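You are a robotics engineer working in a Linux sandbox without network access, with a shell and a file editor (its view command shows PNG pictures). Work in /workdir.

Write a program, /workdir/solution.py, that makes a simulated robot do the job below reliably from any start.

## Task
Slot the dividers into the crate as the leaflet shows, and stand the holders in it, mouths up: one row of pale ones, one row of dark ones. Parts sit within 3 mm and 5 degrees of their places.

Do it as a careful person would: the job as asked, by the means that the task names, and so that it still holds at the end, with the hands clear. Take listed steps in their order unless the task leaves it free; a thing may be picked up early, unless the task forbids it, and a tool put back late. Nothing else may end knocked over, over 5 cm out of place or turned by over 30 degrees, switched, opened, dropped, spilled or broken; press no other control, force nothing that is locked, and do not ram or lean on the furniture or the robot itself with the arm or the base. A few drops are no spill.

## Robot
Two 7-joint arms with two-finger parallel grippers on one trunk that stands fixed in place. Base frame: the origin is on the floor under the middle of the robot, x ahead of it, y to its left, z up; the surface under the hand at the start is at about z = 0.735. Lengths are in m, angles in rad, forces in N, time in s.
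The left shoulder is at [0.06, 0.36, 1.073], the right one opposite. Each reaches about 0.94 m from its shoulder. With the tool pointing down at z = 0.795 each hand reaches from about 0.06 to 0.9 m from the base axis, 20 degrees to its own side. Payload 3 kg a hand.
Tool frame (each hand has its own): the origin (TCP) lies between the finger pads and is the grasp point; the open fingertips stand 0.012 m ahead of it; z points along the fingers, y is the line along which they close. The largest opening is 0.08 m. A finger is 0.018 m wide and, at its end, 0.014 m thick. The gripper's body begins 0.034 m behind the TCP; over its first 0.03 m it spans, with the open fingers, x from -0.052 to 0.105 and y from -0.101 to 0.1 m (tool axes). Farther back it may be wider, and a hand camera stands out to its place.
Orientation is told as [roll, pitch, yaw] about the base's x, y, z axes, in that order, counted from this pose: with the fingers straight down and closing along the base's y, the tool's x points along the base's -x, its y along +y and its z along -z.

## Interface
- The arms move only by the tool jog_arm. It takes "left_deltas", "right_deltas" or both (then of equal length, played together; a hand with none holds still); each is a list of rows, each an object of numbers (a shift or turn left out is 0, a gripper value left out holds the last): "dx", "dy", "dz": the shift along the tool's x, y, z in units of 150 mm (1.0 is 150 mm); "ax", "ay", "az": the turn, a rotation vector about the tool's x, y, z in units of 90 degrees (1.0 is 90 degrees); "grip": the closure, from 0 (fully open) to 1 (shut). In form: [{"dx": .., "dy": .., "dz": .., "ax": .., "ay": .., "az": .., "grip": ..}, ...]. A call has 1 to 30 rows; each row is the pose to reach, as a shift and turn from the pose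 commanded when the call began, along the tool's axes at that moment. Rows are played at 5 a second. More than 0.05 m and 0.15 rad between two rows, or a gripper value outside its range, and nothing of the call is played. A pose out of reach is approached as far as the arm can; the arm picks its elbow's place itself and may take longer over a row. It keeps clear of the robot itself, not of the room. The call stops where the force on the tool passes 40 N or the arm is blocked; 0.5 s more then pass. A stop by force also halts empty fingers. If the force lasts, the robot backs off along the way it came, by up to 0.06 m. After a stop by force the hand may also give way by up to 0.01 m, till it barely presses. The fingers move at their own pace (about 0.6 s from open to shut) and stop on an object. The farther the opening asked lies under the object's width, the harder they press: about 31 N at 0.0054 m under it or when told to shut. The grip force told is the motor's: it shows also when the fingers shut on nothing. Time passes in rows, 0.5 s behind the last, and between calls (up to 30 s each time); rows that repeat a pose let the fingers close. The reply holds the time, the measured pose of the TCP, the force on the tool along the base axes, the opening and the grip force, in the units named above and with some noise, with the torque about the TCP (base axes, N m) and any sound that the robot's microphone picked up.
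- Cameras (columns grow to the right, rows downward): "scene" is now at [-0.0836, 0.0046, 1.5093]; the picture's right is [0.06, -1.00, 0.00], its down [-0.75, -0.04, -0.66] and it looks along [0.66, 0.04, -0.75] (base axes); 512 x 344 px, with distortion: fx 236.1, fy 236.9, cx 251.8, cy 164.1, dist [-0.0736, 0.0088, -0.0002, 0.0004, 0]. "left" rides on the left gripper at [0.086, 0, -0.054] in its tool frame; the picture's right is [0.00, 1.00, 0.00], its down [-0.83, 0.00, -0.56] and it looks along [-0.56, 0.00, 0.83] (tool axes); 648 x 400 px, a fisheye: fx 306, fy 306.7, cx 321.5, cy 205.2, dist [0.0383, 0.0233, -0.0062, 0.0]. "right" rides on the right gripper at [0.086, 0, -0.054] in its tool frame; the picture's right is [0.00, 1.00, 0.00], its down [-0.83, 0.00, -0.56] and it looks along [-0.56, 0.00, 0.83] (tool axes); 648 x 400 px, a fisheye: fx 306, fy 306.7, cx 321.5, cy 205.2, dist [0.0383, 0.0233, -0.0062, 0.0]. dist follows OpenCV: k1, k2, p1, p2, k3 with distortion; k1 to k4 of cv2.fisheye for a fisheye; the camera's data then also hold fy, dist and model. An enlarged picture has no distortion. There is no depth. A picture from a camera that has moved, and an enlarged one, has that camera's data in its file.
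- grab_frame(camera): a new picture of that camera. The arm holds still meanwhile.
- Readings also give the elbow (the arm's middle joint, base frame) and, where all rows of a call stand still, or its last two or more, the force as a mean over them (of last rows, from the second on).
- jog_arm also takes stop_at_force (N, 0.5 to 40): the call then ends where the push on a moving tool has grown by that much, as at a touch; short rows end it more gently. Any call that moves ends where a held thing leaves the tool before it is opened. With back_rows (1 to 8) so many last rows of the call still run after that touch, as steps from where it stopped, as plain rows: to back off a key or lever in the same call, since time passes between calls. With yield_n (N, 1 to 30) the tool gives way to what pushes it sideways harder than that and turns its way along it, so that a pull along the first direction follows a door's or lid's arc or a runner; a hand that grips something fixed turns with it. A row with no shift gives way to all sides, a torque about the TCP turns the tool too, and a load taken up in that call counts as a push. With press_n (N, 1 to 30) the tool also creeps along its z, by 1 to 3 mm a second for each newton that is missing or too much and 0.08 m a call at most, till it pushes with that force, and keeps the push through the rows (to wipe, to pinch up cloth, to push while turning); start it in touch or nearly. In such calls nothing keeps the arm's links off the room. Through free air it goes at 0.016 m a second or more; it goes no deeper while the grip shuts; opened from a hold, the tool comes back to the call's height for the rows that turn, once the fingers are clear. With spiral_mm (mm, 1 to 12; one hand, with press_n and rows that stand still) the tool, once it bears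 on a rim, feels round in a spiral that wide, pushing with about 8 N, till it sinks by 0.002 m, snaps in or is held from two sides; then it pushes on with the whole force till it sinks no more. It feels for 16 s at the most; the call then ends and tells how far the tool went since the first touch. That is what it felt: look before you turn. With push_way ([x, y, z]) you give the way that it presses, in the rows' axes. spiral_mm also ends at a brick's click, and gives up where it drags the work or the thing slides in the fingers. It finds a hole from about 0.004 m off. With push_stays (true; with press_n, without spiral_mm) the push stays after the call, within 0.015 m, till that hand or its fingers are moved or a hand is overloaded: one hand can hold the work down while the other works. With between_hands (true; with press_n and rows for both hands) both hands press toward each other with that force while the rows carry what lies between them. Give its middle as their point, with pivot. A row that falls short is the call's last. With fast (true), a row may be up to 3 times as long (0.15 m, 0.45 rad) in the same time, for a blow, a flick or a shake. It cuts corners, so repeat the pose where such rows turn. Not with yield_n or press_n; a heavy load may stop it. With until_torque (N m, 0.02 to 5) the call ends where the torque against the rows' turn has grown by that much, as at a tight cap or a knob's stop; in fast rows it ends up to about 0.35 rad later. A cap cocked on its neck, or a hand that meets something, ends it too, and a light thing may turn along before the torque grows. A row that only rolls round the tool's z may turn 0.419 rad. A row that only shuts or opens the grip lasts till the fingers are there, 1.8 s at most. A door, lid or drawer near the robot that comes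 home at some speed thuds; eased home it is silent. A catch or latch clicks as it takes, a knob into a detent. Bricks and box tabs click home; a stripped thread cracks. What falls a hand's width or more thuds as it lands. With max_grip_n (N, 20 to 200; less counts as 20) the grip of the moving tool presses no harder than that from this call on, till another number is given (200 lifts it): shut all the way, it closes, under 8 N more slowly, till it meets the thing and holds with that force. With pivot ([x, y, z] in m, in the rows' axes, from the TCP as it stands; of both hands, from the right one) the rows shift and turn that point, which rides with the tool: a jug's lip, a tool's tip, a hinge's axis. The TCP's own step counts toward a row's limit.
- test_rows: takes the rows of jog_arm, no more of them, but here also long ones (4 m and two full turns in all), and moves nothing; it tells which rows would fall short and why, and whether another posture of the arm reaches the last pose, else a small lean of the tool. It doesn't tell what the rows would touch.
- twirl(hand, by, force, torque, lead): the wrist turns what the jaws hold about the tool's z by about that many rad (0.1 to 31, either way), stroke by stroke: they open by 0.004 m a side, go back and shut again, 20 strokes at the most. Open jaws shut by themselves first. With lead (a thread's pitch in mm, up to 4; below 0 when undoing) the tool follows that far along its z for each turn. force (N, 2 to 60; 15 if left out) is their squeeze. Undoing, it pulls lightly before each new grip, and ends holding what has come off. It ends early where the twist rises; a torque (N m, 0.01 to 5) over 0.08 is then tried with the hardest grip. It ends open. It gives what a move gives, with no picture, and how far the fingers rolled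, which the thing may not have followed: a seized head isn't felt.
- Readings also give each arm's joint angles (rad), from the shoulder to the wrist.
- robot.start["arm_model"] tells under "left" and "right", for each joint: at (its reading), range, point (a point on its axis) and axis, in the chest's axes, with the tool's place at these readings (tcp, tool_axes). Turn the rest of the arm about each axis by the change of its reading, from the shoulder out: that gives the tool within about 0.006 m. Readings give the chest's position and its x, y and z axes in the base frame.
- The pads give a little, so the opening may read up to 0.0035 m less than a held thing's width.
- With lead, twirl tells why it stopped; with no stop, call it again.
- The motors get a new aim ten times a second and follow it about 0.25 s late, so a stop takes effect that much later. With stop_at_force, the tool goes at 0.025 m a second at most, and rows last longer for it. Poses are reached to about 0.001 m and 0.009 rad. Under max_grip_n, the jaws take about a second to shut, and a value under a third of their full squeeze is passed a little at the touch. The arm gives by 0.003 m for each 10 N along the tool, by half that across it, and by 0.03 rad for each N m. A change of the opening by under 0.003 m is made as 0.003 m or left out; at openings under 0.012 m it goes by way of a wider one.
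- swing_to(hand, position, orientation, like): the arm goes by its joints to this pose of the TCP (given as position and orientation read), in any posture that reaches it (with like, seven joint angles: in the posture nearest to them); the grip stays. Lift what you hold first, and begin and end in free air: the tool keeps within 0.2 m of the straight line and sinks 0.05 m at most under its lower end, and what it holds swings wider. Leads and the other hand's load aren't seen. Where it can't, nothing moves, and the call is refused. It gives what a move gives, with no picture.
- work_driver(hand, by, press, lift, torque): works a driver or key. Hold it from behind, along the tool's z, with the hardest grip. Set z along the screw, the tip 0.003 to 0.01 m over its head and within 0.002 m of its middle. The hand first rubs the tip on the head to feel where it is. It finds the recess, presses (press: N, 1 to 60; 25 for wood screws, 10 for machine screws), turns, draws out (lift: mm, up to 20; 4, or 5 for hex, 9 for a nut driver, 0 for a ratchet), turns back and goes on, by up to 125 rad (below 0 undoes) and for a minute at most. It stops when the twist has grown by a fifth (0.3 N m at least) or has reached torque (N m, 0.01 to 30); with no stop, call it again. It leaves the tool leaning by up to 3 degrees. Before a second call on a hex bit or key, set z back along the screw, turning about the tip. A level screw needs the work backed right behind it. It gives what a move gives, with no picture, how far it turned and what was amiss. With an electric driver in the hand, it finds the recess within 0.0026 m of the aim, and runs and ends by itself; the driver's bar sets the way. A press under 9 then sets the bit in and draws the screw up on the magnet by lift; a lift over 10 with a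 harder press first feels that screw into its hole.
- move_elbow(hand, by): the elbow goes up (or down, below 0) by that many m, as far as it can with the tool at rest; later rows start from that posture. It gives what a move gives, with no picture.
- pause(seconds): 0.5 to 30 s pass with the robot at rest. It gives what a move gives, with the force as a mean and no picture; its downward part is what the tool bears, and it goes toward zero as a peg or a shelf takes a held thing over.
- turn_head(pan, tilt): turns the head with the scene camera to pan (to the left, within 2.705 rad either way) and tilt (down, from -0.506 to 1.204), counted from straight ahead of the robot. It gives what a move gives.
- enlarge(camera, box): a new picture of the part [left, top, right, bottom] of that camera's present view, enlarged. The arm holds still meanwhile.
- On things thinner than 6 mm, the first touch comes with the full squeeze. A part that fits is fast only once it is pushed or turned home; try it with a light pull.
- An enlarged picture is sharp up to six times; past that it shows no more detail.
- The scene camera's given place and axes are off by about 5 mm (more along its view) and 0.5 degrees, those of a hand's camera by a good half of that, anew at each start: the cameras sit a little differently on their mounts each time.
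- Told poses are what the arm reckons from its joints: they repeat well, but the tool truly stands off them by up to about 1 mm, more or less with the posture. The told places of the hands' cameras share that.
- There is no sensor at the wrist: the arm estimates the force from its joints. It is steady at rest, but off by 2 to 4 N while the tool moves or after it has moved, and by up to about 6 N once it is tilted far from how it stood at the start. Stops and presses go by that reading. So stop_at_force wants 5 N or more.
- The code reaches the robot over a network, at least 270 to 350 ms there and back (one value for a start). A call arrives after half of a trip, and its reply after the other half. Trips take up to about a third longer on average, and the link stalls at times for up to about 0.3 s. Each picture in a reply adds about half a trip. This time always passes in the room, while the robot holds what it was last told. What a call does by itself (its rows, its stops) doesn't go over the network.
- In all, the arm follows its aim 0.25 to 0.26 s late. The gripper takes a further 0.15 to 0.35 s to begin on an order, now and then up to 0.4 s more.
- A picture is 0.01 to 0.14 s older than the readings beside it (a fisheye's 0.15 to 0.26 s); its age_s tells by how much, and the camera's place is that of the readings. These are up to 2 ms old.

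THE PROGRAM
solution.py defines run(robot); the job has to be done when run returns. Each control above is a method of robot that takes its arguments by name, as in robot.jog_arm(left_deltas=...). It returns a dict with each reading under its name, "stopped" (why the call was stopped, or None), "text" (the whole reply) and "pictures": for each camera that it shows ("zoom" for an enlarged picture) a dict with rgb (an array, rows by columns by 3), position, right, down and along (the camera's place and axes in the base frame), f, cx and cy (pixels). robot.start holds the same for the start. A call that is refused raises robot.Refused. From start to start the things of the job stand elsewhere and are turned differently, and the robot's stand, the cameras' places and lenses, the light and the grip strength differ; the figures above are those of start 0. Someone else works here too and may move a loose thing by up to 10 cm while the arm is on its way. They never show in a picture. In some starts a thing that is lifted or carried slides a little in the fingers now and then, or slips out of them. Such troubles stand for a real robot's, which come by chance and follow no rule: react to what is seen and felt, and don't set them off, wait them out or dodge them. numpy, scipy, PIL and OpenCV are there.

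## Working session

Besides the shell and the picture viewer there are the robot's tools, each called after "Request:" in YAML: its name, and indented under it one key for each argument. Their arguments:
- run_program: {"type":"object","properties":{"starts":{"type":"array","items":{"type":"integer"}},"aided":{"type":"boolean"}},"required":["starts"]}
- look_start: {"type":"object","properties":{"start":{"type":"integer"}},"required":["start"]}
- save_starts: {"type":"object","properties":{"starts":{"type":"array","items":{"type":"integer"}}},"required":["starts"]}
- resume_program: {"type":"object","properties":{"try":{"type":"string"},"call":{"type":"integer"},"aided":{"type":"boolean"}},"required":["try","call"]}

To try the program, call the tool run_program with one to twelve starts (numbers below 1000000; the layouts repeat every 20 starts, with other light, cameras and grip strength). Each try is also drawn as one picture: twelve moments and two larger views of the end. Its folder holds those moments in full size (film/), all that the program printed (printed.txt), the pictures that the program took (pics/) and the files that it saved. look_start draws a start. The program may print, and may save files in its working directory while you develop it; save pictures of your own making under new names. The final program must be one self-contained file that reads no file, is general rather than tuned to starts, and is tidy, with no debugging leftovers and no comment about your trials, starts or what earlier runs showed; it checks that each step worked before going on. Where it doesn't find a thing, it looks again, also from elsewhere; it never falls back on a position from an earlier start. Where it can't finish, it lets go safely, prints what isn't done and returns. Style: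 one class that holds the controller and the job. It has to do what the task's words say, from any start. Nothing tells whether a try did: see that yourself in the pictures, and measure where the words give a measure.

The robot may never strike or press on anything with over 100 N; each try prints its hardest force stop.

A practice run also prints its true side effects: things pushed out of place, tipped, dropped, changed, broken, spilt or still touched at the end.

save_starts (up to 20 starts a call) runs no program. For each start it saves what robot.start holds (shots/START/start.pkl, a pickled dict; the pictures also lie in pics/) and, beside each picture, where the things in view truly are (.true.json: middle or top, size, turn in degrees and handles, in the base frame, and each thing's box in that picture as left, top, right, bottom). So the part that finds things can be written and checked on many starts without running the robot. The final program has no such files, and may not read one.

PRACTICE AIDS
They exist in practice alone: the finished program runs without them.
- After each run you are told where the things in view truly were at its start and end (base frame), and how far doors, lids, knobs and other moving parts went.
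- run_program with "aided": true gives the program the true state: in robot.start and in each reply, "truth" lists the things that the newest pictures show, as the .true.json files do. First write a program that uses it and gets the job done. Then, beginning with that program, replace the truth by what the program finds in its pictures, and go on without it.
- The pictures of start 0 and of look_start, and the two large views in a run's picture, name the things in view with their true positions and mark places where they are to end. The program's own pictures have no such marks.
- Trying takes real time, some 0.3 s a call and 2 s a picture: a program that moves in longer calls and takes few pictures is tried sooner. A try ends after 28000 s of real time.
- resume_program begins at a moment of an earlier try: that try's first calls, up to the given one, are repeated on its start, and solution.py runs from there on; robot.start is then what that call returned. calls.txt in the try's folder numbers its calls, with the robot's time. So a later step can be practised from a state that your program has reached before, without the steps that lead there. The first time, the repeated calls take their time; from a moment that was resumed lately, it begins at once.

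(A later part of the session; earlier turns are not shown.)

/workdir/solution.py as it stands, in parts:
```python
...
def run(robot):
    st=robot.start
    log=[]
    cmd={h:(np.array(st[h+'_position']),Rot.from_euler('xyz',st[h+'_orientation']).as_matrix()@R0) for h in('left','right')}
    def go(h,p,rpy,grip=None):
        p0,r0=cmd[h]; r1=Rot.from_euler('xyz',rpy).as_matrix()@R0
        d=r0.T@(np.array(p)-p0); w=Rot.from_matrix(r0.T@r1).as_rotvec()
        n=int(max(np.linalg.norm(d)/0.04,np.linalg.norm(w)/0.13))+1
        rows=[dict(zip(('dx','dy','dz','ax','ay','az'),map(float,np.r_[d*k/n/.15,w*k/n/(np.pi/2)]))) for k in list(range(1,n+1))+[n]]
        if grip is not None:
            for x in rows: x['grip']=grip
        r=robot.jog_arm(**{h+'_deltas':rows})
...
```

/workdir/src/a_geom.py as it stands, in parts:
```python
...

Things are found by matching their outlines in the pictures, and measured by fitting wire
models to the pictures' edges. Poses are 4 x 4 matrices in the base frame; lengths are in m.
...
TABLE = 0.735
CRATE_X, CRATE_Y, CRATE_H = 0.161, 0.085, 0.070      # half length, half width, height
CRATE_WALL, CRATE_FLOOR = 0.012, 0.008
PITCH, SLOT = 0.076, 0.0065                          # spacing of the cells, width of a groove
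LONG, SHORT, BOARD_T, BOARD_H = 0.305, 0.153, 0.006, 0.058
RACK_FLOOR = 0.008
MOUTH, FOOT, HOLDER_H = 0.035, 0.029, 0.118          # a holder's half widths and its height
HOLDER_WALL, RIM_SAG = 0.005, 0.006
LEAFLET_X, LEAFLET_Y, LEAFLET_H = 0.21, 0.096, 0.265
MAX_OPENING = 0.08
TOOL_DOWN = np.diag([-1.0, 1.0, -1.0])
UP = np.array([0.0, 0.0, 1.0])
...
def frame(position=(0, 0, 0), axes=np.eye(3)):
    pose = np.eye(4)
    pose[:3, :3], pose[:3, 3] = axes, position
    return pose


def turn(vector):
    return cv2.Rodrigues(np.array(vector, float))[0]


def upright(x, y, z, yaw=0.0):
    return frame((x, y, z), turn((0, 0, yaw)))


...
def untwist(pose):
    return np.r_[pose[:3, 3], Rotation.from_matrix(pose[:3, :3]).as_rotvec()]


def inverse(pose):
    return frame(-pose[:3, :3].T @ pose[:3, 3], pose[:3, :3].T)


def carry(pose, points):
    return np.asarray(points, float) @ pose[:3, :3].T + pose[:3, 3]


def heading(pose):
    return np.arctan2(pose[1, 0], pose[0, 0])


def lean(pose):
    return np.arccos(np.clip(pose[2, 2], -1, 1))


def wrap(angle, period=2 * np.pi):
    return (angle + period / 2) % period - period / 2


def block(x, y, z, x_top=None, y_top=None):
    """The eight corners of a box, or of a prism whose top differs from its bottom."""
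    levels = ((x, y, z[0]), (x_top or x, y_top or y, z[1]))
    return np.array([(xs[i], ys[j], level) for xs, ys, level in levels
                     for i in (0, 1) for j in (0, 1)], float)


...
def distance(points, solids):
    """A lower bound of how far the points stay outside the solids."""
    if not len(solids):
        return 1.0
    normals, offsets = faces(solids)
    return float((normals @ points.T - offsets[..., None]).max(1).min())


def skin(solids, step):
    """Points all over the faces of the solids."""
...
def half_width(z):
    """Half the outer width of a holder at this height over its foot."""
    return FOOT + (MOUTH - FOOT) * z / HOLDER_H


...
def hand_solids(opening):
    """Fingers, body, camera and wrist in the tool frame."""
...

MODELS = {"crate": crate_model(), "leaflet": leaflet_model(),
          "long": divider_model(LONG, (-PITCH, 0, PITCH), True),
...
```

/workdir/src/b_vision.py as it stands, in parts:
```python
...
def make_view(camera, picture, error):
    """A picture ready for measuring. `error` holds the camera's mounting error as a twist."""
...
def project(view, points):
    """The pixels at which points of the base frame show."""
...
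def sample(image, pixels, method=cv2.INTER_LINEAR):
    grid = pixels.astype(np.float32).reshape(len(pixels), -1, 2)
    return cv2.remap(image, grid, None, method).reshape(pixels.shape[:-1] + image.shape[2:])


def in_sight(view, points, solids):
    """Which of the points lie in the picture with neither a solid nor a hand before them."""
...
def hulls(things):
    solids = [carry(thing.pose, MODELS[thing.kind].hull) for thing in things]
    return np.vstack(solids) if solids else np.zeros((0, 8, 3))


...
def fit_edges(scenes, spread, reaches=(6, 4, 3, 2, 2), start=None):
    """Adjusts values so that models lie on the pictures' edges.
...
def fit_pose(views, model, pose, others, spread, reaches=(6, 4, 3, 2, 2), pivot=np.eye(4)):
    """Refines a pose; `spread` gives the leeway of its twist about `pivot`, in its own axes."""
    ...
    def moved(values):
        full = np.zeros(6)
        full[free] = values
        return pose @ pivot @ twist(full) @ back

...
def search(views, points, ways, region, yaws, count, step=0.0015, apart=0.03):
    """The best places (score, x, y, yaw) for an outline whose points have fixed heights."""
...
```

```bash
cd /workdir && python3 - <<'E'
s=open('src/a_geom.py').read()
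s=s.replace('PITCH, SLOT = 0.076, 0.0065 ','PITCH, SLOT = 0.076, 0.007  ').replace('MOUTH, FOOT, HOLDER_H = 0.035, 0.029, 0.118          #','MOUTH, FOOT, HOLDER_H = 0.0347, 0.0289, 0.1175       #').replace('RIM_SAG = 0.005, 0.006','RIM_SAG = 0.005, 0.0056')
s=s.replace('''MODELS = {"crate"''','''def beam(a, b, radius):
    """A square bar from a to b, long enough to cover round ends."""
    way = (b - a) / np.linalg.norm(b - a)
    side = np.cross(way, np.eye(3)[np.abs(way).argmin()])
    side /= np.linalg.norm(side)
    reach = (-radius, np.linalg.norm(b - a) + radius)
    return carry(frame(a, np.c_[side, np.cross(way, side), way]),
                 block((-radius, radius), (-radius, radius), reach))


def joined(model, part, pose):
    """The model with a part fixed to it."""
    return Record(points=np.vstack([model.points, carry(pose, part.points)]),
                  ways=np.vstack([model.ways, part.ways @ pose[:3, :3].T]),
                  top=np.r_[model.top, part.top],
                  solids=np.vstack([model.solids, carry(pose, part.solids)]),
                  hull=np.vstack([model.hull, carry(pose, part.hull)]))


MODELS = {"crate"''')
open('src/a_geom.py','w').write(s)
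s=open('src/b_vision.py').read()
s=s.replace('MODELS[thing.kind].hull','thing.model.hull')
s+='''def tone(views, points, solids):
    """The median colour at these points; a picture's median brightness counts as 100."""
    colours = [sample(view.image, project(view, points))[in_sight(view, points, solids)]
               for view in views]
    colours = np.vstack(colours)
    return np.median(colours, 0) if len(colours) else np.zeros(3)


'''
open('src/b_vision.py','w').write(s)
E
cat > src/c_job.py <<'E'
# ------------------------------------------------------------------------ controller and job

HANDS = ("left", "right")
SIDE = {"left": 1, "right": -1}
HOLDERS = ("pale", "dark")
COUNTS = {"long": 1, "short": 3, "pale": 4, "dark": 4}        # in the leaflet's order
WORK_AREA = ((0.20, 0.95), (-0.70, 0.75))
ON_TABLE = (0.01, 0.01, 0.001, 0.002, 0.002, 0.1)             # leeway of a standing thing's pose
PINCH_OPENING = 0.022


class CrateJob:
    """Drives the robot through the job and keeps track of where the things are."""

    def __init__(self, robot):
        self.robot = robot
        self.readings = dict(robot.start)
        self.aim = {hand: self.tool(hand) for hand in HANDS}
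        self.errors = {camera: np.zeros(6) for camera in (*HANDS, "scene")}
        self.mount = {hand: inverse(self.tool(hand)) @ make_view(
            hand, robot.start["pictures"][hand], np.zeros(6)).told for hand in HANDS}
        self.overview = make_view("scene", robot.start["pictures"]["scene"], self.errors["scene"])
        self.held = {hand: None for hand in HANDS}
        self.crate = self.leaflet = None
        self.parts = []

    # ---- moving

    def tool(self, hand):
        axes = Rotation.from_euler("xyz", self.readings[hand + "_orientation"]).as_matrix()
        return frame(self.readings[hand + "_position"], axes @ TOOL_DOWN)

    def opening(self, hand):
        return self.readings[hand + "_opening"]

    def shoulder(self, hand):
        return np.add(self.readings["chest position"], self.robot.start["arm_model"][hand]["point"][0])

    def wrist_middle(self, hand, position):
        """The tool's yaw at this position when the last joint is in the middle of its range."""
        x, y, _ = position - self.shoulder(hand)
        return np.arctan2(y, x) + SIDE[hand] * np.mean(self.robot.start["arm_model"][hand]["range"][6])

    def yaw_and_tilt(self, hand, pose):
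        """Splits a tool pose into a yaw in the wrist's range and a tilt about a level axis."""
        x, y, z, w = Rotation.from_matrix(pose[:3, :3] @ TOOL_DOWN).as_quat()
        middle = self.wrist_middle(hand, pose[:3, 3])
        yaw = middle + wrap(2 * np.arctan2(z, w) - middle)
        return yaw, Rotation.from_matrix(turn((0, 0, -yaw)) @ pose[:3, :3] @ TOOL_DOWN).as_rotvec()

    def strain(self, hand, pose):
        """How awkward a tool pose is for the arm; over 1 it is taken as out of reach."""
        twisted = abs(self.yaw_and_tilt(hand, pose)[0] - self.wrist_middle(hand, pose[:3, 3]))
        span = np.linalg.norm((pose[:3, 3] - 0.21 * pose[:3, 2] - self.shoulder(hand)) * (1, 1, 0.9))
        return max((twisted / 2.55) ** 4, (span / 0.785) ** 12, (0.22 / span) ** 4)

    def line(self, hand, start, goal, step=0.04, turn_step=0.13, ease=True):
        """Tool poses along a straight line, one for each row."""
        (yaw_a, tilt_a), (yaw_b, tilt_b) = (self.yaw_and_tilt(hand, p) for p in (start, goal))
        angle = np.hypot(yaw_b - yaw_a, np.linalg.norm(tilt_b - tilt_a))
        rows = max(np.linalg.norm(goal[:3, 3] - start[:3, 3]) / step, angle / turn_step)
        paces = np.ones(int(rows) + 1)
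        if ease:
            paces = np.r_[0.33, 0.67, paces[1:], 0.67, 0.33]
        return [frame(start[:3, 3] + s * (goal[:3, 3] - start[:3, 3]),
                      turn((0, 0, yaw_a + s * (yaw_b - yaw_a)))
                      @ turn(tilt_a + s * (tilt_b - tilt_a)) @ TOOL_DOWN)
                for s in np.cumsum(paces) / paces.sum()]

    def play(self, hand, poses, opening=None, **options):
        """Plays tool poses as rows. Returns why the arm stopped short, or None."""
        poses = list(poses)
        while poses:
            rows = []
            while poses and len(rows) < 30:
                change = untwist(inverse(self.aim[hand]) @ poses[0])
                if np.linalg.norm(change[3:]) > 2.9:
                    break
                goal = poses.pop(0)
                values = np.r_[change[:3] / 0.15, change[3:] / (np.pi / 2)].tolist()
                rows.append(dict(zip(("dx", "dy", "dz", "ax", "ay", "az"), values)))
                if opening is not None:
                    rows[-1]["grip"] = 1 - opening / MAX_OPENING
            reply = self.robot.jog_arm(**{hand + "_deltas": rows}, **options)
            self.readings.update(reply)
            miss = untwist(inverse(goal) @ self.tool(hand))
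            short = np.linalg.norm(miss[:3]) > 0.005 or np.linalg.norm(miss[3:]) > 0.03
            if reply["stopped"] or short:
                self.aim[hand] = self.tool(hand)
                return reply["stopped"] or "out of reach"
            self.aim[hand] = goal
        return None

    def move(self, hand, goal, opening=None, step=0.04, **options):
        return self.play(hand, self.line(hand, self.aim[hand], goal, step), opening, **options)

    def rise(self, hand, by, step=0.03):
        return self.move(hand, upright(0, 0, by) @ self.aim[hand], step=step)

    def set_opening(self, hand, opening):
        self.play(hand, [self.aim[hand]] * 3, opening)

    def things(self, without=()):
        """Everything known to stand in the room."""
        return [thing for thing in (self.crate, self.leaflet, *self.parts)
                if thing and thing.state in ("loose", "placed") and not thing.fixed
                and not any(thing is other for other in without)]

    def clearance(self, hand, poses, opening, without=(), load=None):
        """How near the hand and its load come to other things along these tool poses."""
        solids = hand_solids(opening)
        if load:
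            solids = np.vstack([solids, carry(load.grasp, load.model.hull)])
        points, obstacles = skin(solids, 0.012), hulls(self.things(without))
        return min(distance(carry(pose, points), obstacles) for pose in poses)

    def travel(self, hand, goal, opening=None):
        """Goes up, across and down to a pose in free air, round or over the leaflet."""
        self.park(*[other for other in HANDS if other != hand])
        return self.cross(hand, goal, opening)

    def cross(self, hand, goal, opening=None):
        start, load = self.aim[hand], self.held[hand]
        hang = 0.012
        if load:
            hang = max(-(carry(pose @ load.grasp, load.model.hull)[..., 2] - pose[2, 3]).min()
                       for pose in (start, goal))
        lowest = max(TABLE + CRATE_FLOOR + HOLDER_H + hang + 0.02, min(start[2, 3], goal[2, 3]))
        routes = []
        for level, back in ((lowest, 0), (lowest, 0.08), (lowest, 0.16),
                            (max(lowest, TABLE + LEAFLET_H + hang + 0.03), 0)):
            first, last = (upright(0, 0, max(0, level - p[2, 3])) @ p for p in (start, goal))
            stops = [first, last]
            if back:
                stops[1:1] = [upright(-back if p[0, 3] > 0.4 + back else 0, 0, 0) @ p for p in stops]
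            across = [pose for a, b in zip(stops, stops[1:]) for pose in self.line(hand, a, b, 0.03)]
            room = self.clearance(hand, across, max(self.opening(hand), opening or 0), load=load)
            routes.append((room, [start, *stops, goal]))
            if room > 0.015:
                break
        stops = max(routes, key=lambda route: route[0])[1]
        poses = [pose for a, b in zip(stops, stops[1:]) if not np.allclose(a, b, atol=1e-4)
                 for pose in self.line(hand, a, b)]
        return self.play(hand, poses + [goal], opening)

    def park(self, *hands):
        """Takes hands to the sides, out of the other's way and of the head camera's."""
        for hand in hands:
            rest = frame((0.44, 0.50 * SIDE[hand], 1.12), turn((0, 0, -0.3 * SIDE[hand])) @ TOOL_DOWN)
            if not np.allclose(self.aim[hand], rest, atol=0.02):
                self.cross(hand, rest)

    # ---- looking

    def view_of(self, camera, picture):
        view = make_view(camera, picture, self.errors[camera])
        solids = []
        for hand in HANDS:
            tool, own = self.tool(hand), hand == camera
            if own:
                view.tool = tool = view.told @ inverse(self.mount[hand])
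            gripper = carry(tool, hand_solids(self.opening(hand)))
            if own:
                solids += [gripper[0], *gripper[4:]]
            else:
                elbow = np.array(self.readings[hand + "_elbow"])
                solids += [*gripper, beam(self.shoulder(hand), elbow, 0.065),
                           beam(elbow, carry(tool, (0, 0, -0.21)), 0.06)]
        view.hands = np.array(solids)
        return view

    def look(self, hand):
        return self.view_of(hand, self.robot.grab_frame(camera=hand)["pictures"][hand])

    def zoom(self, pixel, width):
        """An enlarged picture of the head camera round one of its pixels."""
        rows, columns = self.overview.lit.shape
        size = np.array([width, width * rows / columns])
        corner = np.clip(pixel - size / 2, 0, (columns, rows) - size)
        box = [int(value) for value in (*corner, *(corner + size))]
        return self.view_of("scene", self.robot.enlarge(camera="scene", box=box)["pictures"]["zoom"])

    def look_around(self):
        """Pictures of the whole work area, from the head and from the parked hands."""
        self.park(*HANDS)
        spots = [(x, y, TABLE + 0.08) for x, span in ((0.40, 0.43), (0.70, 0.42))
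                 for y in (-span, 0.02, span + 0.04)]
        return ([self.zoom(pixel, 150) for pixel in project(self.overview, spots)]
                + [self.look(hand) for hand in HANDS])

    @staticmethod
    def new_thing(kind, pose):
        return Record(kind=kind, model=MODELS[kind], pose=pose, state="loose", fixed=False,
                      grasp=None, place=None, score=0.0)

    def candidates(self, views, kind, region, yaws, count, z, known, step=0.0015):
        """Fitted guesses at where a thing of this kind stands in a region, the best first."""
        model = MODELS[kind]
        points = model.points[model.top] + z * UP
        found = []
        for _, x, y, yaw in search(views, points, model.ways[model.top], region, yaws, count, step):
            thing = self.new_thing(kind, upright(x, y, z, yaw))
            if distance(carry(thing.pose, model.points[::5]), hulls(known)) < -0.004:
                continue
            fit = fit_pose(views, model, thing.pose, hulls(known), ON_TABLE, (8, 5, 3, 2, 2))
            thing.pose, thing.score = fit.pose, fit.score
            found.append(thing)
        return sorted(found, key=lambda thing: -thing.score)

    def find_crate_and_leaflet(self, views):
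        crates = self.candidates(views, "crate", ((0.33, 0.85), (-0.3, 0.35)),
                                 np.radians(np.arange(-180, 0, 2)), 3, TABLE, [], 0.002)
        leaflets = self.candidates(views, "leaflet", ((0.55, 1.15), (-0.4, 0.4)),
                                   np.radians(np.arange(-130, -50, 1.5)), 8, TABLE, crates[:1], 0.003)
        self.trace("found", crates[:2] + leaflets[:3])
        if not crates or crates[0].score < 0.3 or not leaflets:
            return False
        self.crate, self.leaflet = crates[0], leaflets[0]
        return True

    def calibrate(self, views, things):
        """Finds the cameras' mounting errors from pictures of the same things."""
        cameras = list(self.errors)
        starts = [thing.pose for thing in things]
        hiding = [hulls(self.things([thing])) for thing in things]

        def scenes(values):
            for k, camera in enumerate(cameras):
                self.errors[camera][:] = values[6 * k:6 * k + 6]
            for thing, start, (x, y, yaw) in zip(things, starts, values[18:].reshape(-1, 3)):
                thing.pose = start @ upright(x, y, 0, yaw)
            return [(view, thing.model, thing.pose, solids)
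                    for thing, solids in zip(things, hiding) for view in views]

        spread = [*(3 * [0.003] + 3 * [0.005]) * 2, *3 * [0.006], *3 * [0.009],
                  *(0.01, 0.01, 0.05) * len(things)]
        start = np.r_[np.concatenate(list(self.errors.values())), np.zeros(3 * len(things))]
        scenes(fit_edges(scenes, spread, (10, 8, 6, 4, 3, 2, 2), start)[0])

    def study_crate(self):
        """Pictures of the crate from three sides with each hand's camera."""
        views = []
        for hand in HANDS:
            for quarter in range(3):
                yaw = heading(self.crate.pose) + np.pi / 2 - SIDE[hand] * (quarter * 1.45 - 0.2)
                spot = self.crate.pose[:3, 3] + turn((0, 0, yaw)) @ (-0.04, 0, 0.27)
                self.travel(hand, frame(spot, turn((0, 0, yaw)) @ TOOL_DOWN), MAX_OPENING)
                views.append(self.look(hand))
        return views

    def rim_brightness(self, views, thing):
        ring = [(s * (MOUTH - 0.003), t, HOLDER_H - RIM_SAG + 0.001) for s in (-1, 1)
                for t in np.linspace(-0.012, 0.012, 7)]
        ring = np.vstack([ring, np.array(ring)[:, [1, 0, 2]]])
        return tone(views, carry(thing.pose, ring), hulls(self.things([thing]))).mean()

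    def survey(self, views):
        """Finds anew all parts that are still loose. Returns whether none is missing."""
        self.parts = [part for part in self.parts if part.state in ("placed", "held")]
        for kinds, z, yaws, count in ((HOLDERS, TABLE, np.arange(0, 90, 3), 24),
                                      (("long",), TABLE + RACK_FLOOR, np.arange(0, 180, 1.0), 8),
                                      (("short",), TABLE + RACK_FLOOR, np.arange(0, 180, 2.0), 30)):
            if not any(self.missing(kind) for kind in kinds):
                continue
            guesses = self.candidates(views, kinds[0], WORK_AREA, np.radians(yaws), count, z,
                                      self.things())
            self.trace("guesses", guesses[:12])
            for thing in guesses:
                if kinds == HOLDERS:
                    thing.bright = self.rim_brightness(views, thing)
                    thing.kind = "pale" if thing.bright > 105 else "dark"
                apart = distance(carry(thing.pose, thing.model.points), hulls(self.things())) > -0.002
                if thing.score > 0.3 and apart and self.missing(thing.kind):
                    self.parts.append(thing)
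        self.trace("survey", self.parts)
        return not any(self.missing(kind) for kind in COUNTS)

    def missing(self, kind):
        return COUNTS[kind] - sum(part.kind == kind for part in self.parts)

    def hiding(self, thing):
        """The solids that may hide a thing: all other things, the held ones included."""
        return hulls(self.things([thing]) + [load for load in self.held.values()
                                             if load and load is not thing])

    def update(self, thing, views, reaches=(8, 5, 3, 2, 2)):
        """Measures a standing thing again; searches nearby if it was moved. Returns success."""
        fit = fit_pose(views, thing.model, thing.pose, self.hiding(thing), ON_TABLE, reaches)
        self.trace("update", thing, fit)
        if fit.score < 0.5:
            x, y, z = thing.pose[:3, 3]
            yaws = heading(thing.pose) + np.radians(np.arange(-45, 45, 2))
            model = thing.model
            for _, *place in search(views, model.points[model.top] + z * UP, model.ways[model.top],
                                    ((x - 0.12, x + 0.12), (y - 0.12, y + 0.12)), yaws, 6):
                pose = upright(*place[:2], z, place[2])
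                if distance(carry(pose, model.points), hulls(self.things([thing]))) > -0.003:
                    other = fit_pose(views, model, pose, self.hiding(thing), ON_TABLE, reaches)
                    fit = max(fit, other, key=lambda f: f.score)
            self.trace("searched", thing, fit)
        if fit.score < 0.45:
            return False
        self.shift(thing, upright(*fit.pose[:2, 3], thing.pose[2, 3], heading(fit.pose)))
        return True

    def shift(self, thing, pose):
        """Sets a thing's pose; what sits in the crate goes with it."""
        if thing is self.crate:
            for part in self.parts:
                if part.state == "placed":
                    part.pose = pose @ inverse(thing.pose) @ part.pose
        thing.pose = pose

    def measure_load(self, hand, view):
        """Measures how the part lies in the fingers."""
        load = self.held[hand]
        fit = fit_pose([view], load.model, view.tool @ load.grasp, hulls(self.things()),
                       (0.005, 0.001, 0.005, 0.03, 0.08, 0.02), (16, 12, 8, 5, 3, 3), inverse(load.grasp))
        self.trace("load", load, fit, untwist(inverse(view.tool) @ fit.pose @ inverse(load.grasp)))
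        if fit.score > 0.3:
            load.grasp = inverse(view.tool) @ fit.pose
        load.pose = view.tool @ load.grasp
        return fit.score > 0.3

    # ---- choosing grasps

    @staticmethod
    def turns(kind):
        """The turns that leave a part as it was."""
        count = 4 if kind in HOLDERS else 2
        return [upright(0, 0, 0, 2 * np.pi * k / count) for k in range(count)]

    @staticmethod
    def grips(kind):
        """Tool poses in a part's frame, with a cost for each. Holders are pinched by a wall."""
        if kind in HOLDERS:
            z, slope = HOLDER_H - 0.017, (MOUTH - FOOT) / HOLDER_H
            return [(frame((0, HOLDER_WALL / 2 - half_width(z), z),
                           turn((slope, 0, 0)) @ turn((0, 0, yaw)) @ TOOL_DOWN), 0)
                    for yaw in (0, np.pi)]
        offsets = (0,) if kind == "long" else (-0.02,)
        return [(frame((x, 0, BOARD_H - 0.009), TOOL_DOWN), 0.3 * k) for k, x in enumerate(offsets)]

    def places(self, kind):
        """The free places for this kind in the crate's frame, from left to right."""
        if kind == "long":
            places = [upright(0, 0, CRATE_FLOOR)]
        elif kind == "short":
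            places = [upright(k * PITCH, 0, CRATE_FLOOR, np.pi / 2) for k in (-1, 0, 1)]
        else:
            row = PITCH / 2 if kind == "pale" else -PITCH / 2
            places = [upright(k * PITCH, row, CRATE_FLOOR) for k in (-1.5, -0.5, 0.5, 1.5)]
        taken = [part.place for part in self.parts if part.state == "placed"]
        return [place for place in places if not any(np.allclose(place, t) for t in taken)]

    def cost(self, hand, tool, part):
        """The cost of working at a tool pose that is approached from above; over 10 is unfit."""
        above = [upright(0, 0, z) @ tool for z in (0, 0.03, 0.07, 0.14)]
        strain = max(self.strain(hand, pose) for pose in (above[0], above[-1]))
        if strain > 1:
            return 100 + strain
        room = self.clearance(hand, above, PINCH_OPENING, [part])
        return strain + (20 - 100 * room if room < 0.003 else max(0, 0.012 - room) * 200)

    def best_plan(self, part, hands=HANDS):
        plans = []
        for hand in hands:
            places = self.places(part.kind)
            place = places[0] if hand == "left" else places[-1]
            for grip, extra in self.grips(part.kind):
                pick, put = (min(((self.cost(hand, base @ t @ grip, part), base @ t @ grip)
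                                  for t in self.turns(part.kind)), key=lambda pair: pair[0])
                             for base in (part.pose, self.crate.pose @ place))
                way = np.linalg.norm(part.pose[:3, 3] - self.shoulder(hand))
                plans.append(Record(cost=pick[0] + put[0] + extra + 2 * way, hand=hand, part=part,
                                    grip=inverse(part.pose) @ pick[1], place=place,
                                    grasp=inverse(grip)))
        return min(plans, key=lambda plan: plan.cost)

    # ---- handling parts

    def pick(self, plan):
        hand, part = plan.hand, plan.part
        for _ in range(4):
            before = part.pose
            self.travel(hand, upright(0, 0, 0.10) @ part.pose @ plan.grip, PINCH_OPENING)
            if not self.update(part, [self.look(hand)]):
                return False
            if np.linalg.norm(untwist(inverse(before) @ part.pose) * (1, 1, 1, 0, 0, 0.05)) < 0.004:
                break
        goal = part.pose @ plan.grip
        if self.cost(hand, goal, part) > 10:
            return False
        self.move(hand, upright(0, 0, 0.035) @ goal)
        self.move(hand, goal, step=0.005, stop_at_force=8)
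        self.set_opening(hand, 0)
        self.trace("gripped", part, self.opening(hand), untwist(inverse(goal) @ self.tool(hand)))
        if not 0.001 < self.opening(hand) < 0.009:
            self.set_opening(hand, PINCH_OPENING)
            self.rise(hand, 0.08)
            return False
        part.state, part.grasp, self.held[hand] = "held", plan.grasp, part
        self.measure_load(hand, self.look(hand))
        self.rise(hand, 0.03, 0.01)
        return self.holding(hand)

    def holding(self, hand):
        """Whether the part is still in the fingers; if not, it counts as lost."""
        if self.held[hand] and self.opening(hand) < 0.001:
            self.trace("lost", self.held[hand])
            self.held[hand].state, self.held[hand] = "lost", None
        return self.held[hand] is not None

    def align(self, hand, place, height):
        """Brings the held part exactly over its place, going by the hand's camera."""
        load = self.held[hand]
        for attempt in range(5):
            view = self.look(hand)
            if not self.holding(hand):
                return False
            if not (self.measure_load(hand, view) and self.update(self.crate, [view])):
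                return False
            goal = upright(0, 0, height) @ self.crate.pose @ place @ inverse(load.grasp)
            ends = carry(load.grasp, load.model.hull[0, :4])
            off = np.abs(carry(goal, ends) - carry(view.tool, ends))[:, :2].max()
            self.trace("off", off, untwist(inverse(view.tool) @ goal))
            if off < (0.0005 if attempt < 3 else 0.001):
                return True
            self.move(hand, goal @ inverse(view.tool) @ self.aim[hand])
        return True

    def put(self, hand, place):
        load = self.held[hand]
        turned = min((place @ t for t in self.turns(load.kind)),
                     key=lambda p: self.cost(hand, self.crate.pose @ p @ inverse(load.grasp), load))
        height = HOLDER_H + 0.02 if load.kind in HOLDERS else CRATE_H - CRATE_FLOOR + 0.008
        for attempt in range(4):
            self.travel(hand, upright(0, 0, height) @ self.crate.pose @ turned @ inverse(load.grasp))
            if not self.align(hand, turned, height):
                return False
            seat = (self.crate.pose @ turned @ inverse(load.grasp))[2, 3]
            legs = (((0.07, 0.01), (0.004, 0.005)) if load.kind in HOLDERS
                    else ((height - 0.016, 0.002), (0.004, 0.004)))
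            poses, start = [], self.aim[hand]
            for level, step in (*legs, (-0.003, 0.001)):
                goal = upright(0, 0, seat + level - start[2, 3]) @ start
                poses += self.line(hand, start, goal, step, ease=False)
                start = goal
            stopped = self.play(hand, poses, stop_at_force=8)
            self.trace("lowered", stopped, self.tool(hand)[2, 3] - seat, self.readings[hand + "_ft_force"])
            if not self.holding(hand):
                return False
            if self.tool(hand)[2, 3] - seat < 0.003:
                break
            self.rise(hand, seat + height - self.aim[hand][2, 3], 0.01)
        else:
            return False
        self.set_opening(hand, PINCH_OPENING)
        load.state, load.place, load.pose, self.held[hand] = "placed", place, self.crate.pose @ turned, None
        self.rise(hand, 0.10)
        view = self.look(hand)
        self.update(self.crate, [view])
        fit = fit_pose([view], load.model, load.pose, self.hiding(load), (0.003, 0.003, 0.005, 0.03, 0.03, 0.05))
        self.trace("check", load, fit, untwist(inverse(self.crate.pose @ turned) @ fit.pose))
        if load.kind not in HOLDERS:
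            load.fixed = True
            self.crate.model = joined(self.crate.model, load.model, place)
        return True

    def trace(self, *items):
        pass

    def run(self):
        views = self.look_around()
        self.find_crate_and_leaflet(views)
        close = self.study_crate()
        self.calibrate(views + close, [self.crate])
        self.trace("calibrated", self.errors, self.crate)
        views = self.look_around()
        self.survey(views)
        self.calibrate(views + close, [self.crate] + self.parts)
        self.trace("calibrated", self.errors, self.crate, self.parts)
        for kind in COUNTS:
            for _ in range(COUNTS[kind] + 3):
                loose = [part for part in self.parts if part.kind == kind and part.state == "loose"]
                if not loose:
                    break
                plan = min((self.best_plan(part) for part in loose), key=lambda plan: plan.cost)
                self.trace("plan", plan.part, plan.hand, plan.cost)
                if plan.cost > 10:
                    break
                if not (self.pick(plan) and self.put(plan.hand, plan.place)):
                    if self.held[plan.hand]:
                        return
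                    self.survey(self.look_around())
                    self.trace("truth")
                    if any(self.missing(kind) for kind in COUNTS):
                        return
        self.park(*HANDS)


def run(robot):
    CrateJob(robot).run()
E
cat > src/z_harness.py <<'E'


# ======== development harness (not part of the final program)
import pickle as _pickle, time as _time
class _Spy:
    def __init__(s, robot):
        s.r = robot; s.start = robot.start; s.Refused = robot.Refused; s.n = 0; s.truth = robot.start.get("truth", []); s.log = []
        s.clock = 0
    def __getattr__(s, name):
        f = getattr(s.r, name)
        def call(**k):
            out = f(**k); s.n += 1
            s.truth = out.get("truth", s.truth); s.clock = out.get("clock", s.clock)
            if out.get("stopped"): print(f"   [{s.n}] STOP", out["stopped"])
            extra = [l for l in out["text"].split("\n") if l and not l.startswith(("clock", "left_", "right_", "chest", "head pan", "taken", "left joints", "right joints"))]
            if extra: print(f"   [{s.n}] TEXT", extra)
            s.log.append((name, k, {a: b for a, b in out.items() if a != "text"}))
            return out
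        return call
_NAMES = {"crate": "carrying crate", "long": "long divider", "short": "short divider", "pale": "bare holder", "dark": "stained holder", "leaflet": "leaflet"}
_HH = {"crate": .035, "long": .029, "short": .029, "pale": .059, "dark": .059, "leaflet": .1325}
def _fmt(job, x):
    if isinstance(x, Record) and hasattr(x, "kind"):
        c = carry(x.pose, (0, 0, _HH[x.kind])); t = [t for t in job.robot.truth if t["name"] == _NAMES[x.kind]]
        s = f"{x.kind}({c[0]:.3f},{c[1]:.3f},{c[2]:.3f} y{np.degrees(heading(x.pose)):.1f} l{np.degrees(lean(x.pose)):.1f} s{x.score:.2f}" + (f" b{x.bright:.0f}" if hasattr(x, "bright") else "")
        if t:
            t = min(t, key=lambda t: np.linalg.norm(c - t["centre"])); d = (c - t["centre"]) * 1000
            s += f" err {d[0]:.1f},{d[1]:.1f},{d[2]:.1f} {wrap(np.degrees(heading(x.pose)) - t['yaw'], 90 if x.kind in HOLDERS else 180):.1f}d t{t['tilt']}"
        return s + ")"
    if isinstance(x, Record) and hasattr(x, "count"): return f"fit[s{x.score:.2f} n{x.count:.0f} e{np.round(x.errors * 1000, 1).tolist()}]"
    if isinstance(x, np.ndarray): return "m" + str(np.round(x * 1000, 1).tolist())
    if isinstance(x, dict): return str({k: _fmt(job, v) for k, v in x.items()})
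    if isinstance(x, list) and x and isinstance(x[0], Record): return "".join("\n      " + _fmt(job, v) for v in x)
    if isinstance(x, float): return f"{x:.4f}"
    return str(x)
def _trace(job, *items):
    print(f"[{job.robot.n} {job.robot.clock:.0f}s]", *[_fmt(job, x) for x in items], flush=True)
    if items[0] in ("truth", "lost"):
        print("   TRUTH", [(t["name"][:5], t["centre"], t["yaw"], t["tilt"]) for t in job.robot.truth])
CrateJob.trace = _trace
def run(robot):
    spy = _Spy(robot); t0 = _time.time(); c0 = _time.process_time()
    job = CrateJob(spy)
    try:
        job.run()
    finally:
        print("real", round(_time.time() - t0), "cpu", round(_time.process_time() - c0), "calls", spy.n)
        if hasattr(robot, "offline"): return
        _pickle.dump((robot.start, spy.log), open("log.pkl", "wb"))
E
cat > build.sh <<'E'
#!/bin/bash
cd /workdir; cat src/a_geom.py src/b_vision.py src/c_job.py src/z_harness.py > solution.py; python3 -c "import solution"
E
chmod +x build.sh; ./build.sh; df -h /workdir | tail -1
```

```text
/dev/vda        252G  1.5G   80G   2% /
```

Request:
run_program:
  starts: [2]
  aided: true

```text
start 2: the program ran to its end; ended at 217 s after 105 calls; force stops 0; side effects: cr long is still touched; picture: runs/005_start2/film.png
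truly, at the start (base frame, m): carrying crate middle [0.537, -0.025, 0.77], turned -97.0 degrees; long divider middle [0.385, 0.0, 0.772], turned -90.0 degrees; short divider middle [0.59, -0.25, 0.772], turned 0.0 degrees; short divider middle [0.59, -0.305, 0.772], turned 0.0 degrees; short divider middle [0.59, -0.36, 0.772], turned 0.0 degrees; bare holder middle [0.4, 0.257, 0.794], turned 28.0 degrees; bare holder middle [0.504, 0.405, 0.794], turned -14.0 degrees; bare holder middle [0.621, 0.355, 0.794], turned -107.0 degrees; bare holder middle [0.436, -0.394, 0.794], turned 26.0 degrees; stained holder middle [0.393, 0.376, 0.794], turned 15.0 degrees; stained holder middle [0.611, 0.224, 0.794], turned -60.0 degrees; stained holder middle [0.726, 0.391, 0.794], turned -22.0 degrees; stained holder middle [0.427, -0.279, 0.794], turned -14.0 degrees; leaflet middle [0.79, 0.033, 0.868], turned -92.0 degrees; work gloves middle [0.903, 0.448, 0.748], turned -78.0 degrees
truly, at the end (base frame, m): carrying crate middle [0.537, -0.025, 0.77], turned -97.0 degrees; long divider middle [0.539, -0.005, 0.847], turned -97.0 degrees; short divider middle [0.59, -0.25, 0.772], turned 0.0 degrees; short divider middle [0.59, -0.305, 0.772], turned 0.0 degrees; short divider middle [0.59, -0.36, 0.772], turned 0.0 degrees; bare holder middle [0.4, 0.257, 0.794], turned 28.0 degrees; bare holder middle [0.504, 0.405, 0.794], turned -14.0 degrees; bare holder middle [0.621, 0.355, 0.794], turned -107.0 degrees; bare holder middle [0.436, -0.394, 0.794], turned 26.0 degrees; stained holder middle [0.393, 0.376, 0.794], turned 15.0 degrees; stained holder middle [0.611, 0.224, 0.794], turned -60.0 degrees; stained holder middle [0.726, 0.391, 0.794], turned -22.0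 degrees; stained holder middle [0.427, -0.279, 0.794], turned -14.0 degrees; leaflet middle [0.79, 0.033, 0.868], turned -92.0 degrees
ose now lies on the row's line, as far along as the tool got
   [94] TEXT ["stopped in row 18 (right hand): the force on the tool changed by as much as was asked; the commanded pose now lies on the row's line, as far along as the tool got"]
[94 198s] lowered stopped in row 18 (right hand): the force on the tool changed by as much as was asked; the commanded pose now lies on the row's line, as far along as the tool got 0.0273 [0.4, 1.3, 0.2]
[97 205s] load long(0.536,-0.025,0.836 y82.7 l1.0 s0.70 err -3.6,-21.7,-14.0 -0.3d t9) fit[s0.89 n95 e[3.7, 0.2, 3.5, 3.7, 56.5, 3.3]] m[-0.7, -0.1, 0.7, 9.5, -58.4, 5.4]
[97 205s] update crate(0.536,-0.027,0.763 y-97.1 l0.0 s0.62 err -1.0,-1.5,-7.1 -0.1d t0) fit[s0.84 n446 e[0.1, 0.1, 0.2, 1.8, 1.4, 0.9]]
[97 205s] off 0.0031 m[1.4, 0.7, -1.5, -10.5, 40.0, -7.5]
[99 207s] load long(0.537,-0.025,0.833 y82.7 l2.4 s0.70 err -2.9,-21.3,-17.8 -0.3d t6) fit[s0.89 n97 e[4.0, 0.2, 3.6, 3.6, 53.7, 3.2]] m[-0.1, 0.0, -0.7, 0.8, -30.3, -0.1]
[99 207s] update crate(0.536,-0.027,0.763 y-97.1 l0.0 s0.62 err -1.1,-2.0,-7.1 -0.1d t0) fit[s0.84 n448 e[0.1, 0.1, 0.2, 1.8, 1.4, 0.9]]
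[99 207s] off 0.0019 m[0.1, 0.5, 1.1, -2.1, 25.1, 0.2]
[101 209s] load long(0.536,-0.026,0.836 y83.0 l1.4 s0.70 err -2.8,-22.2,-13.0 -0.0d t5) fit[s0.87 n99 e[3.8, 0.2, 3.5, 3.6, 51.9, 3.2]] m[-0.1, 0.0, -1.1, 0.1, -19.0, -0.4]
[101 209s] update crate(0.535,-0.027,0.763 y-97.0 l0.0 s0.62 err -1.5,-2.3,-7.1 -0.0d t0) fit[s0.85 n447 e[0.1, 0.1, 0.2, 1.8, 1.4, 0.9]]
[101 209s] off 0.0021 m[0.3, -0.4, 1.4, -0.2, 21.5, 0.8]
[103 211s] load long(0.535,-0.026,0.836 y82.9 l1.2 s0.70 err -3.6,-20.2,-10.8 -0.1d t4) fit[s0.88 n100 e[4.1, 0.2, 3.6, 3.6, 51.5, 3.2]] m[0.0, 0.0, -0.8, 0.2, -9.2, -0.4]
[103 211s] update crate(0.536,-0.028,0.763 y-97.1 l0.0 s0.62 err -1.4,-2.7,-7.1 -0.1d t0) fit[s0.84 n445 e[0.1, 0.1, 0.2, 1.8, 1.4, 0.9]]
[103 211s] off 0.0008 m[0.1, -0.1, 0.6, -3.3, 8.9, -1.1]
   [104] STOP stopped in row 14 (right hand): the force on the tool changed by as much as was asked; the commanded pose now lies on the row's line, as far along as the tool got
   [104] TEXT ["stopped in row 14 (right hand): the force on the tool changed by as much as was asked; the commanded pose now lies on the row's line, as far along as the tool got"]
[104 215s] lowered stopped in row 14 (right hand): the force on the tool changed by as much as was asked; the commanded pose now lies on the row's line, as far along as the tool got 0.0438 [0.0, 1.7, -0.9]
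real 274 cpu 43 calls 105
```

```bash
cd /workdir && grep -v TEXT runs/005_start2/printed.txt | cut -c1-230 | head -95
```

```text
[10 7s] found 
      crate(0.537,-0.030,0.763 y-97.5 l0.1 s0.62 err 0.4,-5.1,-7.1 -0.5d t0)
      crate(0.541,-0.003,0.763 y-97.4 l0.0 s0.40 err 3.6,21.8,-6.6 -0.4d t0)
      leaflet(0.791,0.029,0.867 y-93.0 l0.0 s0.49)
      leaflet(0.785,-0.085,0.867 y-93.1 l0.0 s0.40)
      leaflet(0.789,-0.011,0.867 y-93.1 l0.0 s0.37)
[23 45s] calibrated {'left': 'm[2.5, -5.3, 4.9, -0.1, 2.6, -2.5]', 'right': 'm[0.7, -4.0, 4.7, -4.6, 0.1, -3.5]', 'scene': 'm[-2.6, -4.2, -7.7, -4.8, -3.8, -3.0]'} crate(0.537,-0.025,0.763 y-97.1 l0.1 s0.62 err -0.2,-0.3,-7.1 -0.1
[32 52s] guesses 
      pale(0.503,0.405,0.789 y76.2 l0.0 s0.79 err -0.6,0.4,-5.4 0.2d t0)
      pale(0.400,0.257,0.788 y27.6 l0.0 s0.78 err -0.2,0.2,-5.5 -0.4d t0)
      pale(0.436,-0.394,0.789 y26.8 l0.0 s0.78 err 0.2,0.4,-5.3 0.8d t0)
      pale(0.393,0.376,0.789 y15.7 l0.0 s0.76 err -111.3,-29.2,-5.0 29.7d t0)
      pale(0.610,0.224,0.789 y29.7 l0.1 s0.76 err -11.2,-130.8,-5.2 -43.3d t0)
      pale(0.427,-0.279,0.789 y75.6 l0.0 s0.75 err -8.7,115.3,-5.5 -40.4d t0)
      pale(0.620,0.355,0.789 y74.1 l0.0 s0.75 err -0.9,-0.0,-5.4 1.1d t0)
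      pale(0.725,0.390,0.788 y68.1 l0.0 s0.61 err 103.8,35.3,-5.5 -4.9d t0)
      pale(0.559,0.384,0.793 y69.7 l0.0 s0.31 err 54.5,-20.9,-1.0 -6.3d t0)
      pale(0.283,0.055,0.795 y-2.7 l0.0 s0.29 err -116.6,-201.8,1.0 -30.7d t0)
      pale(0.349,0.038,0.793 y86.6 l0.0 s0.29 err -50.9,-219.1,-0.8 -31.4d t0)
      pale(0.527,-0.131,0.794 y77.1 l0.0 s0.27 err 90.7,263.5,-0.3 -38.9d t0)
[32 52s] guesses 
      long(0.385,0.000,0.766 y90.0 l0.0 s0.75 err 0.1,0.1,-6.3 0.0d t0)
      long(0.385,0.030,0.766 y90.0 l0.0 s0.63 err -0.2,30.1,-5.9 -0.0d t0)
      long(0.385,-0.029,0.766 y90.0 l0.0 s0.60 err -0.2,-29.0,-5.8 0.0d t0)
      long(0.454,-0.023,0.769 y83.0 l0.1 s0.46 err 69.1,-23.4,-2.6 -7.0d t0)
[32 52s] guesses 
      short(0.385,-0.076,0.767 y90.2 l0.0 s0.65 err -205.5,174.1,-5.2 -89.8d t0)
      short(0.385,0.076,0.767 y90.0 l0.0 s0.63 err -205.4,326.1,-5.3 90.0d t0)
      short(0.509,-0.187,0.769 y172.9 l0.0 s0.63 err -80.8,63.1,-2.9 -7.1d t0)
      short(0.585,-0.248,0.771 y-0.0 l0.0 s0.59 err -4.7,2.1,-1.3 -0.0d t0)
      short(0.585,-0.357,0.771 y-0.0 l0.0 s0.57 err -5.0,3.1,-1.0 -0.0d t0)
      short(0.384,0.047,0.767 y89.9 l0.0 s0.56 err -205.9,296.7,-4.6 89.9d t0)
      short(0.588,-0.302,0.771 y0.1 l0.0 s0.55 err -2.3,2.6,-1.1 0.1d t0)
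      short(0.385,0.004,0.772 y89.8 l0.0 s0.53 err -205.1,253.6,0.3 89.8d t0)
      short(0.385,-0.037,0.772 y90.0 l0.0 s0.50 err -205.3,213.5,0.4 -90.0d t0)
      short(0.385,-0.109,0.773 y90.2 l0.0 s0.49 err -205.0,140.9,0.9 -89.8d t0)
      short(0.445,-0.093,0.771 y82.9 l0.0 s0.40 err -145.3,157.4,-1.3 82.9d t0)
      short(0.454,-0.020,0.770 y83.0 l0.0 s0.40 err -136.1,230.0,-1.7 83.0d t0)
[32 52s] survey 
      pale(0.503,0.405,0.789 y76.2 l0.0 s0.79 b169 err -0.6,0.4,-5.4 0.2d t0)
      pale(0.400,0.257,0.788 y27.6 l0.0 s0.78 b176 err -0.2,0.2,-5.5 -0.4d t0)
      pale(0.436,-0.394,0.789 y26.8 l0.0 s0.78 b177 err 0.2,0.4,-5.3 0.8d t0)
      dark(0.393,0.376,0.789 y15.7 l0.0 s0.76 b74 err -0.3,-0.2,-5.0 0.7d t0)
      dark(0.610,0.224,0.789 y29.7 l0.1 s0.76 b62 err -1.2,0.2,-5.2 -0.3d t0)
      dark(0.427,-0.279,0.789 y75.6 l0.0 s0.75 b76 err 0.3,0.3,-5.5 -0.4d t0)
      pale(0.620,0.355,0.789 y74.1 l0.0 s0.75 b160 err -0.9,-0.0,-5.4 1.1d t0)
      dark(0.725,0.390,0.788 y68.1 l0.0 s0.61 b62 err -1.2,-0.7,-5.5 0.1d t0)
      long(0.385,0.000,0.766 y90.0 l0.0 s0.75 err 0.1,0.1,-6.3 0.0d t0)
      short(0.385,-0.076,0.767 y90.2 l0.0 s0.65 err -205.5,174.1,-5.2 -89.8d t0)
      short(0.385,0.076,0.767 y90.0 l0.0 s0.63 err -205.4,326.1,-5.3 90.0d t0)
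      short(0.509,-0.187,0.769 y172.9 l0.0 s0.63 err -80.8,63.1,-2.9 -7.1d t0)
[32 52s] calibrated {'left': 'm[2.4, -4.9, 4.6, -0.0, 2.5, -2.0]', 'right': 'm[1.0, -4.1, 4.2, -5.8, -0.3, -4.7]', 'scene': 'm[-0.7, -6.1, -7.7, -6.4, -5.5, -2.3]'} crate(0.537,-0.025,0.763 y-97.1 l0.1 s0.62 err -0.2,-0.4,-7.1 -0.
      pale(0.504,0.405,0.789 y76.1 l0.0 s0.79 b169 err 0.2,0.4,-5.4 0.1d t0)
      pale(0.400,0.257,0.788 y27.7 l0.0 s0.78 b176 err 0.0,-0.2,-5.5 -0.3d t0)
      pale(0.436,-0.393,0.789 y26.6 l0.0 s0.78 b177 err 0.5,0.5,-5.3 0.6d t0)
      dark(0.393,0.376,0.789 y15.5 l0.0 s0.76 b74 err -0.0,-0.3,-5.0 0.5d t0)
      dark(0.611,0.224,0.789 y30.1 l0.1 s0.76 b62 err -0.4,-0.0,-5.2 0.1d t0)
      dark(0.427,-0.279,0.789 y75.7 l0.0 s0.75 b76 err 0.5,0.3,-5.5 -0.3d t0)
      pale(0.621,0.355,0.789 y73.8 l0.0 s0.75 b160 err -0.3,-0.1,-5.4 0.8d t0)
      dark(0.725,0.390,0.788 y67.8 l0.0 s0.61 b62 err -0.5,-0.6,-5.5 -0.2d t0)
      long(0.385,0.000,0.766 y90.1 l0.0 s0.75 err 0.3,0.1,-6.3 0.1d t0)
      short(0.386,-0.076,0.767 y89.9 l0.0 s0.65 err -204.4,174.2,-5.2 89.9d t0)
      short(0.385,0.076,0.767 y90.2 l0.0 s0.63 err -204.7,325.9,-5.3 -89.8d t0)
      short(0.509,-0.187,0.769 y173.0 l0.0 s0.63 err -80.5,62.9,-2.9 -7.0d t0)
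[32 52s] plan long(0.385,0.000,0.766 y90.1 l0.0 s0.75 err 0.3,0.1,-6.3 0.1d t0) right 2.1305
[34 82s] update long(0.385,0.000,0.766 y90.1 l0.0 s0.75 err 0.3,0.1,-6.3 0.1d t0) fit[s0.89 n92 e[6.0, 0.2, 1.0, 2.0, 2.0, 1.7]]
[37 89s] gripped long(0.385,-0.002,0.766 y90.0 l0.0 s0.75 err -0.2,-1.8,-6.3 -0.0d t0) 0.0057 m[-0.2, 0.2, -0.2, -0.0, 2.0, 1.0]
[38 89s] load long(0.385,-0.002,0.766 y90.0 l0.0 s0.75 err -0.2,-1.8,-6.3 -0.0d t0) fit[s0.62 n32 e[3.7, 0.6, 4.6, 29.3, 73.9, 9.6]] m[0.4, 1.1, -2.1, 8.1, 4.5, 5.3]
   [40] STOP stopped in row 6 (right hand): the held thing left the tool; the commanded pose is now the measured one
[41 94s] lost long(0.385,-0.002,0.768 y89.6 l0.6 s0.75 err -1.4,-1.3,-4.2 -0.4d t2)
   TRUTH [('carry', [0.537, -0.025, 0.77], -97.0, 0), ('long ', [0.386, -0.001, 0.772], -90.0, 2), ('short', [0.59, -0.25, 0.772], 0.0, 0), ('short', [0.59, -0.305, 0.772], 0.0, 0), ('short', [0.59, -0.36, 0.772], 0.0, 0), ('bare 
[50 99s] guesses 
      pale(0.400,0.257,0.789 y27.5 l0.0 s0.79 err 0.1,-0.1,-5.1 -0.5d t0)
      pale(0.504,0.405,0.789 y76.0 l0.0 s0.78 err -0.2,0.2,-4.9 0.0d t0)
      pale(0.436,-0.394,0.789 y26.8 l0.0 s0.78 err 0.3,0.4,-5.1 0.8d t0)
      pale(0.393,0.376,0.789 y15.6 l0.0 s0.78 err -111.0,-29.3,-4.8 29.6d t0)
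      pale(0.610,0.224,0.789 y29.8 l0.1 s0.77 err -11.0,-131.0,-5.0 -43.2d t0)
      pale(0.427,-0.279,0.789 y75.6 l0.0 s0.74 err -8.7,115.2,-5.1 -40.4d t0)
      pale(0.620,0.355,0.789 y74.0 l0.0 s0.74 err -0.7,-0.1,-5.0 1.0d t0)
      pale(0.725,0.390,0.789 y67.9 l0.0 s0.61 err 103.9,35.1,-5.2 -5.1d t0)
      pale(0.559,0.384,0.793 y69.4 l0.0 s0.31 err 55.3,-21.2,-1.0 -6.6d t0)
      pale(0.286,0.051,0.793 y1.7 l0.0 s0.31 err -114.3,-206.1,-0.7 -26.3d t0)
      pale(0.350,0.037,0.793 y85.8 l0.0 s0.29 err -49.7,-220.4,-1.4 -32.2d t0)
      pale(0.527,-0.131,0.794 y78.5 l0.0 s0.27 err 90.8,263.0,-0.1 -37.5d t0)
[50 99s] guesses 
      long(0.387,-0.001,0.767 y90.0 l0.0 s0.70 err 0.6,0.2,-5.0 -0.0d t2)
      long(0.386,0.029,0.767 y89.9 l0.0 s0.57 err 0.5,29.7,-4.7 -0.1d t2)
      long(0.386,-0.030,0.767 y90.0 l0.0 s0.55 err 0.4,-28.5,-4.7 -0.0d t2)
      long(0.456,-0.007,0.770 y82.9 l0.1 s0.47 err 69.9,-6.3,-1.8 -7.1d t2)
      long(0.452,-0.038,0.770 y83.0 l0.1 s0.42 err 65.9,-37.5,-1.6 -7.0d t2)
[50 99s] guesses 
      short(0.509,-0.187,0.769 y173.0 l0.0 s0.63 err -80.9,63.0,-2.6 -7.0d t0)
      short(0.386,-0.077,0.768 y90.0 l0.0 s0.62 err -203.8,173.1,-4.1 90.0d t0)
      short(0.386,0.075,0.768 y89.9 l0.0 s0.59 err -203.9,325.3,-4.0 89.9d t0)
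      short(0.585,-0.248,0.771 y0.0 l0.0 s0.58 err -4.8,2.1,-1.0 0.0d t0)
```

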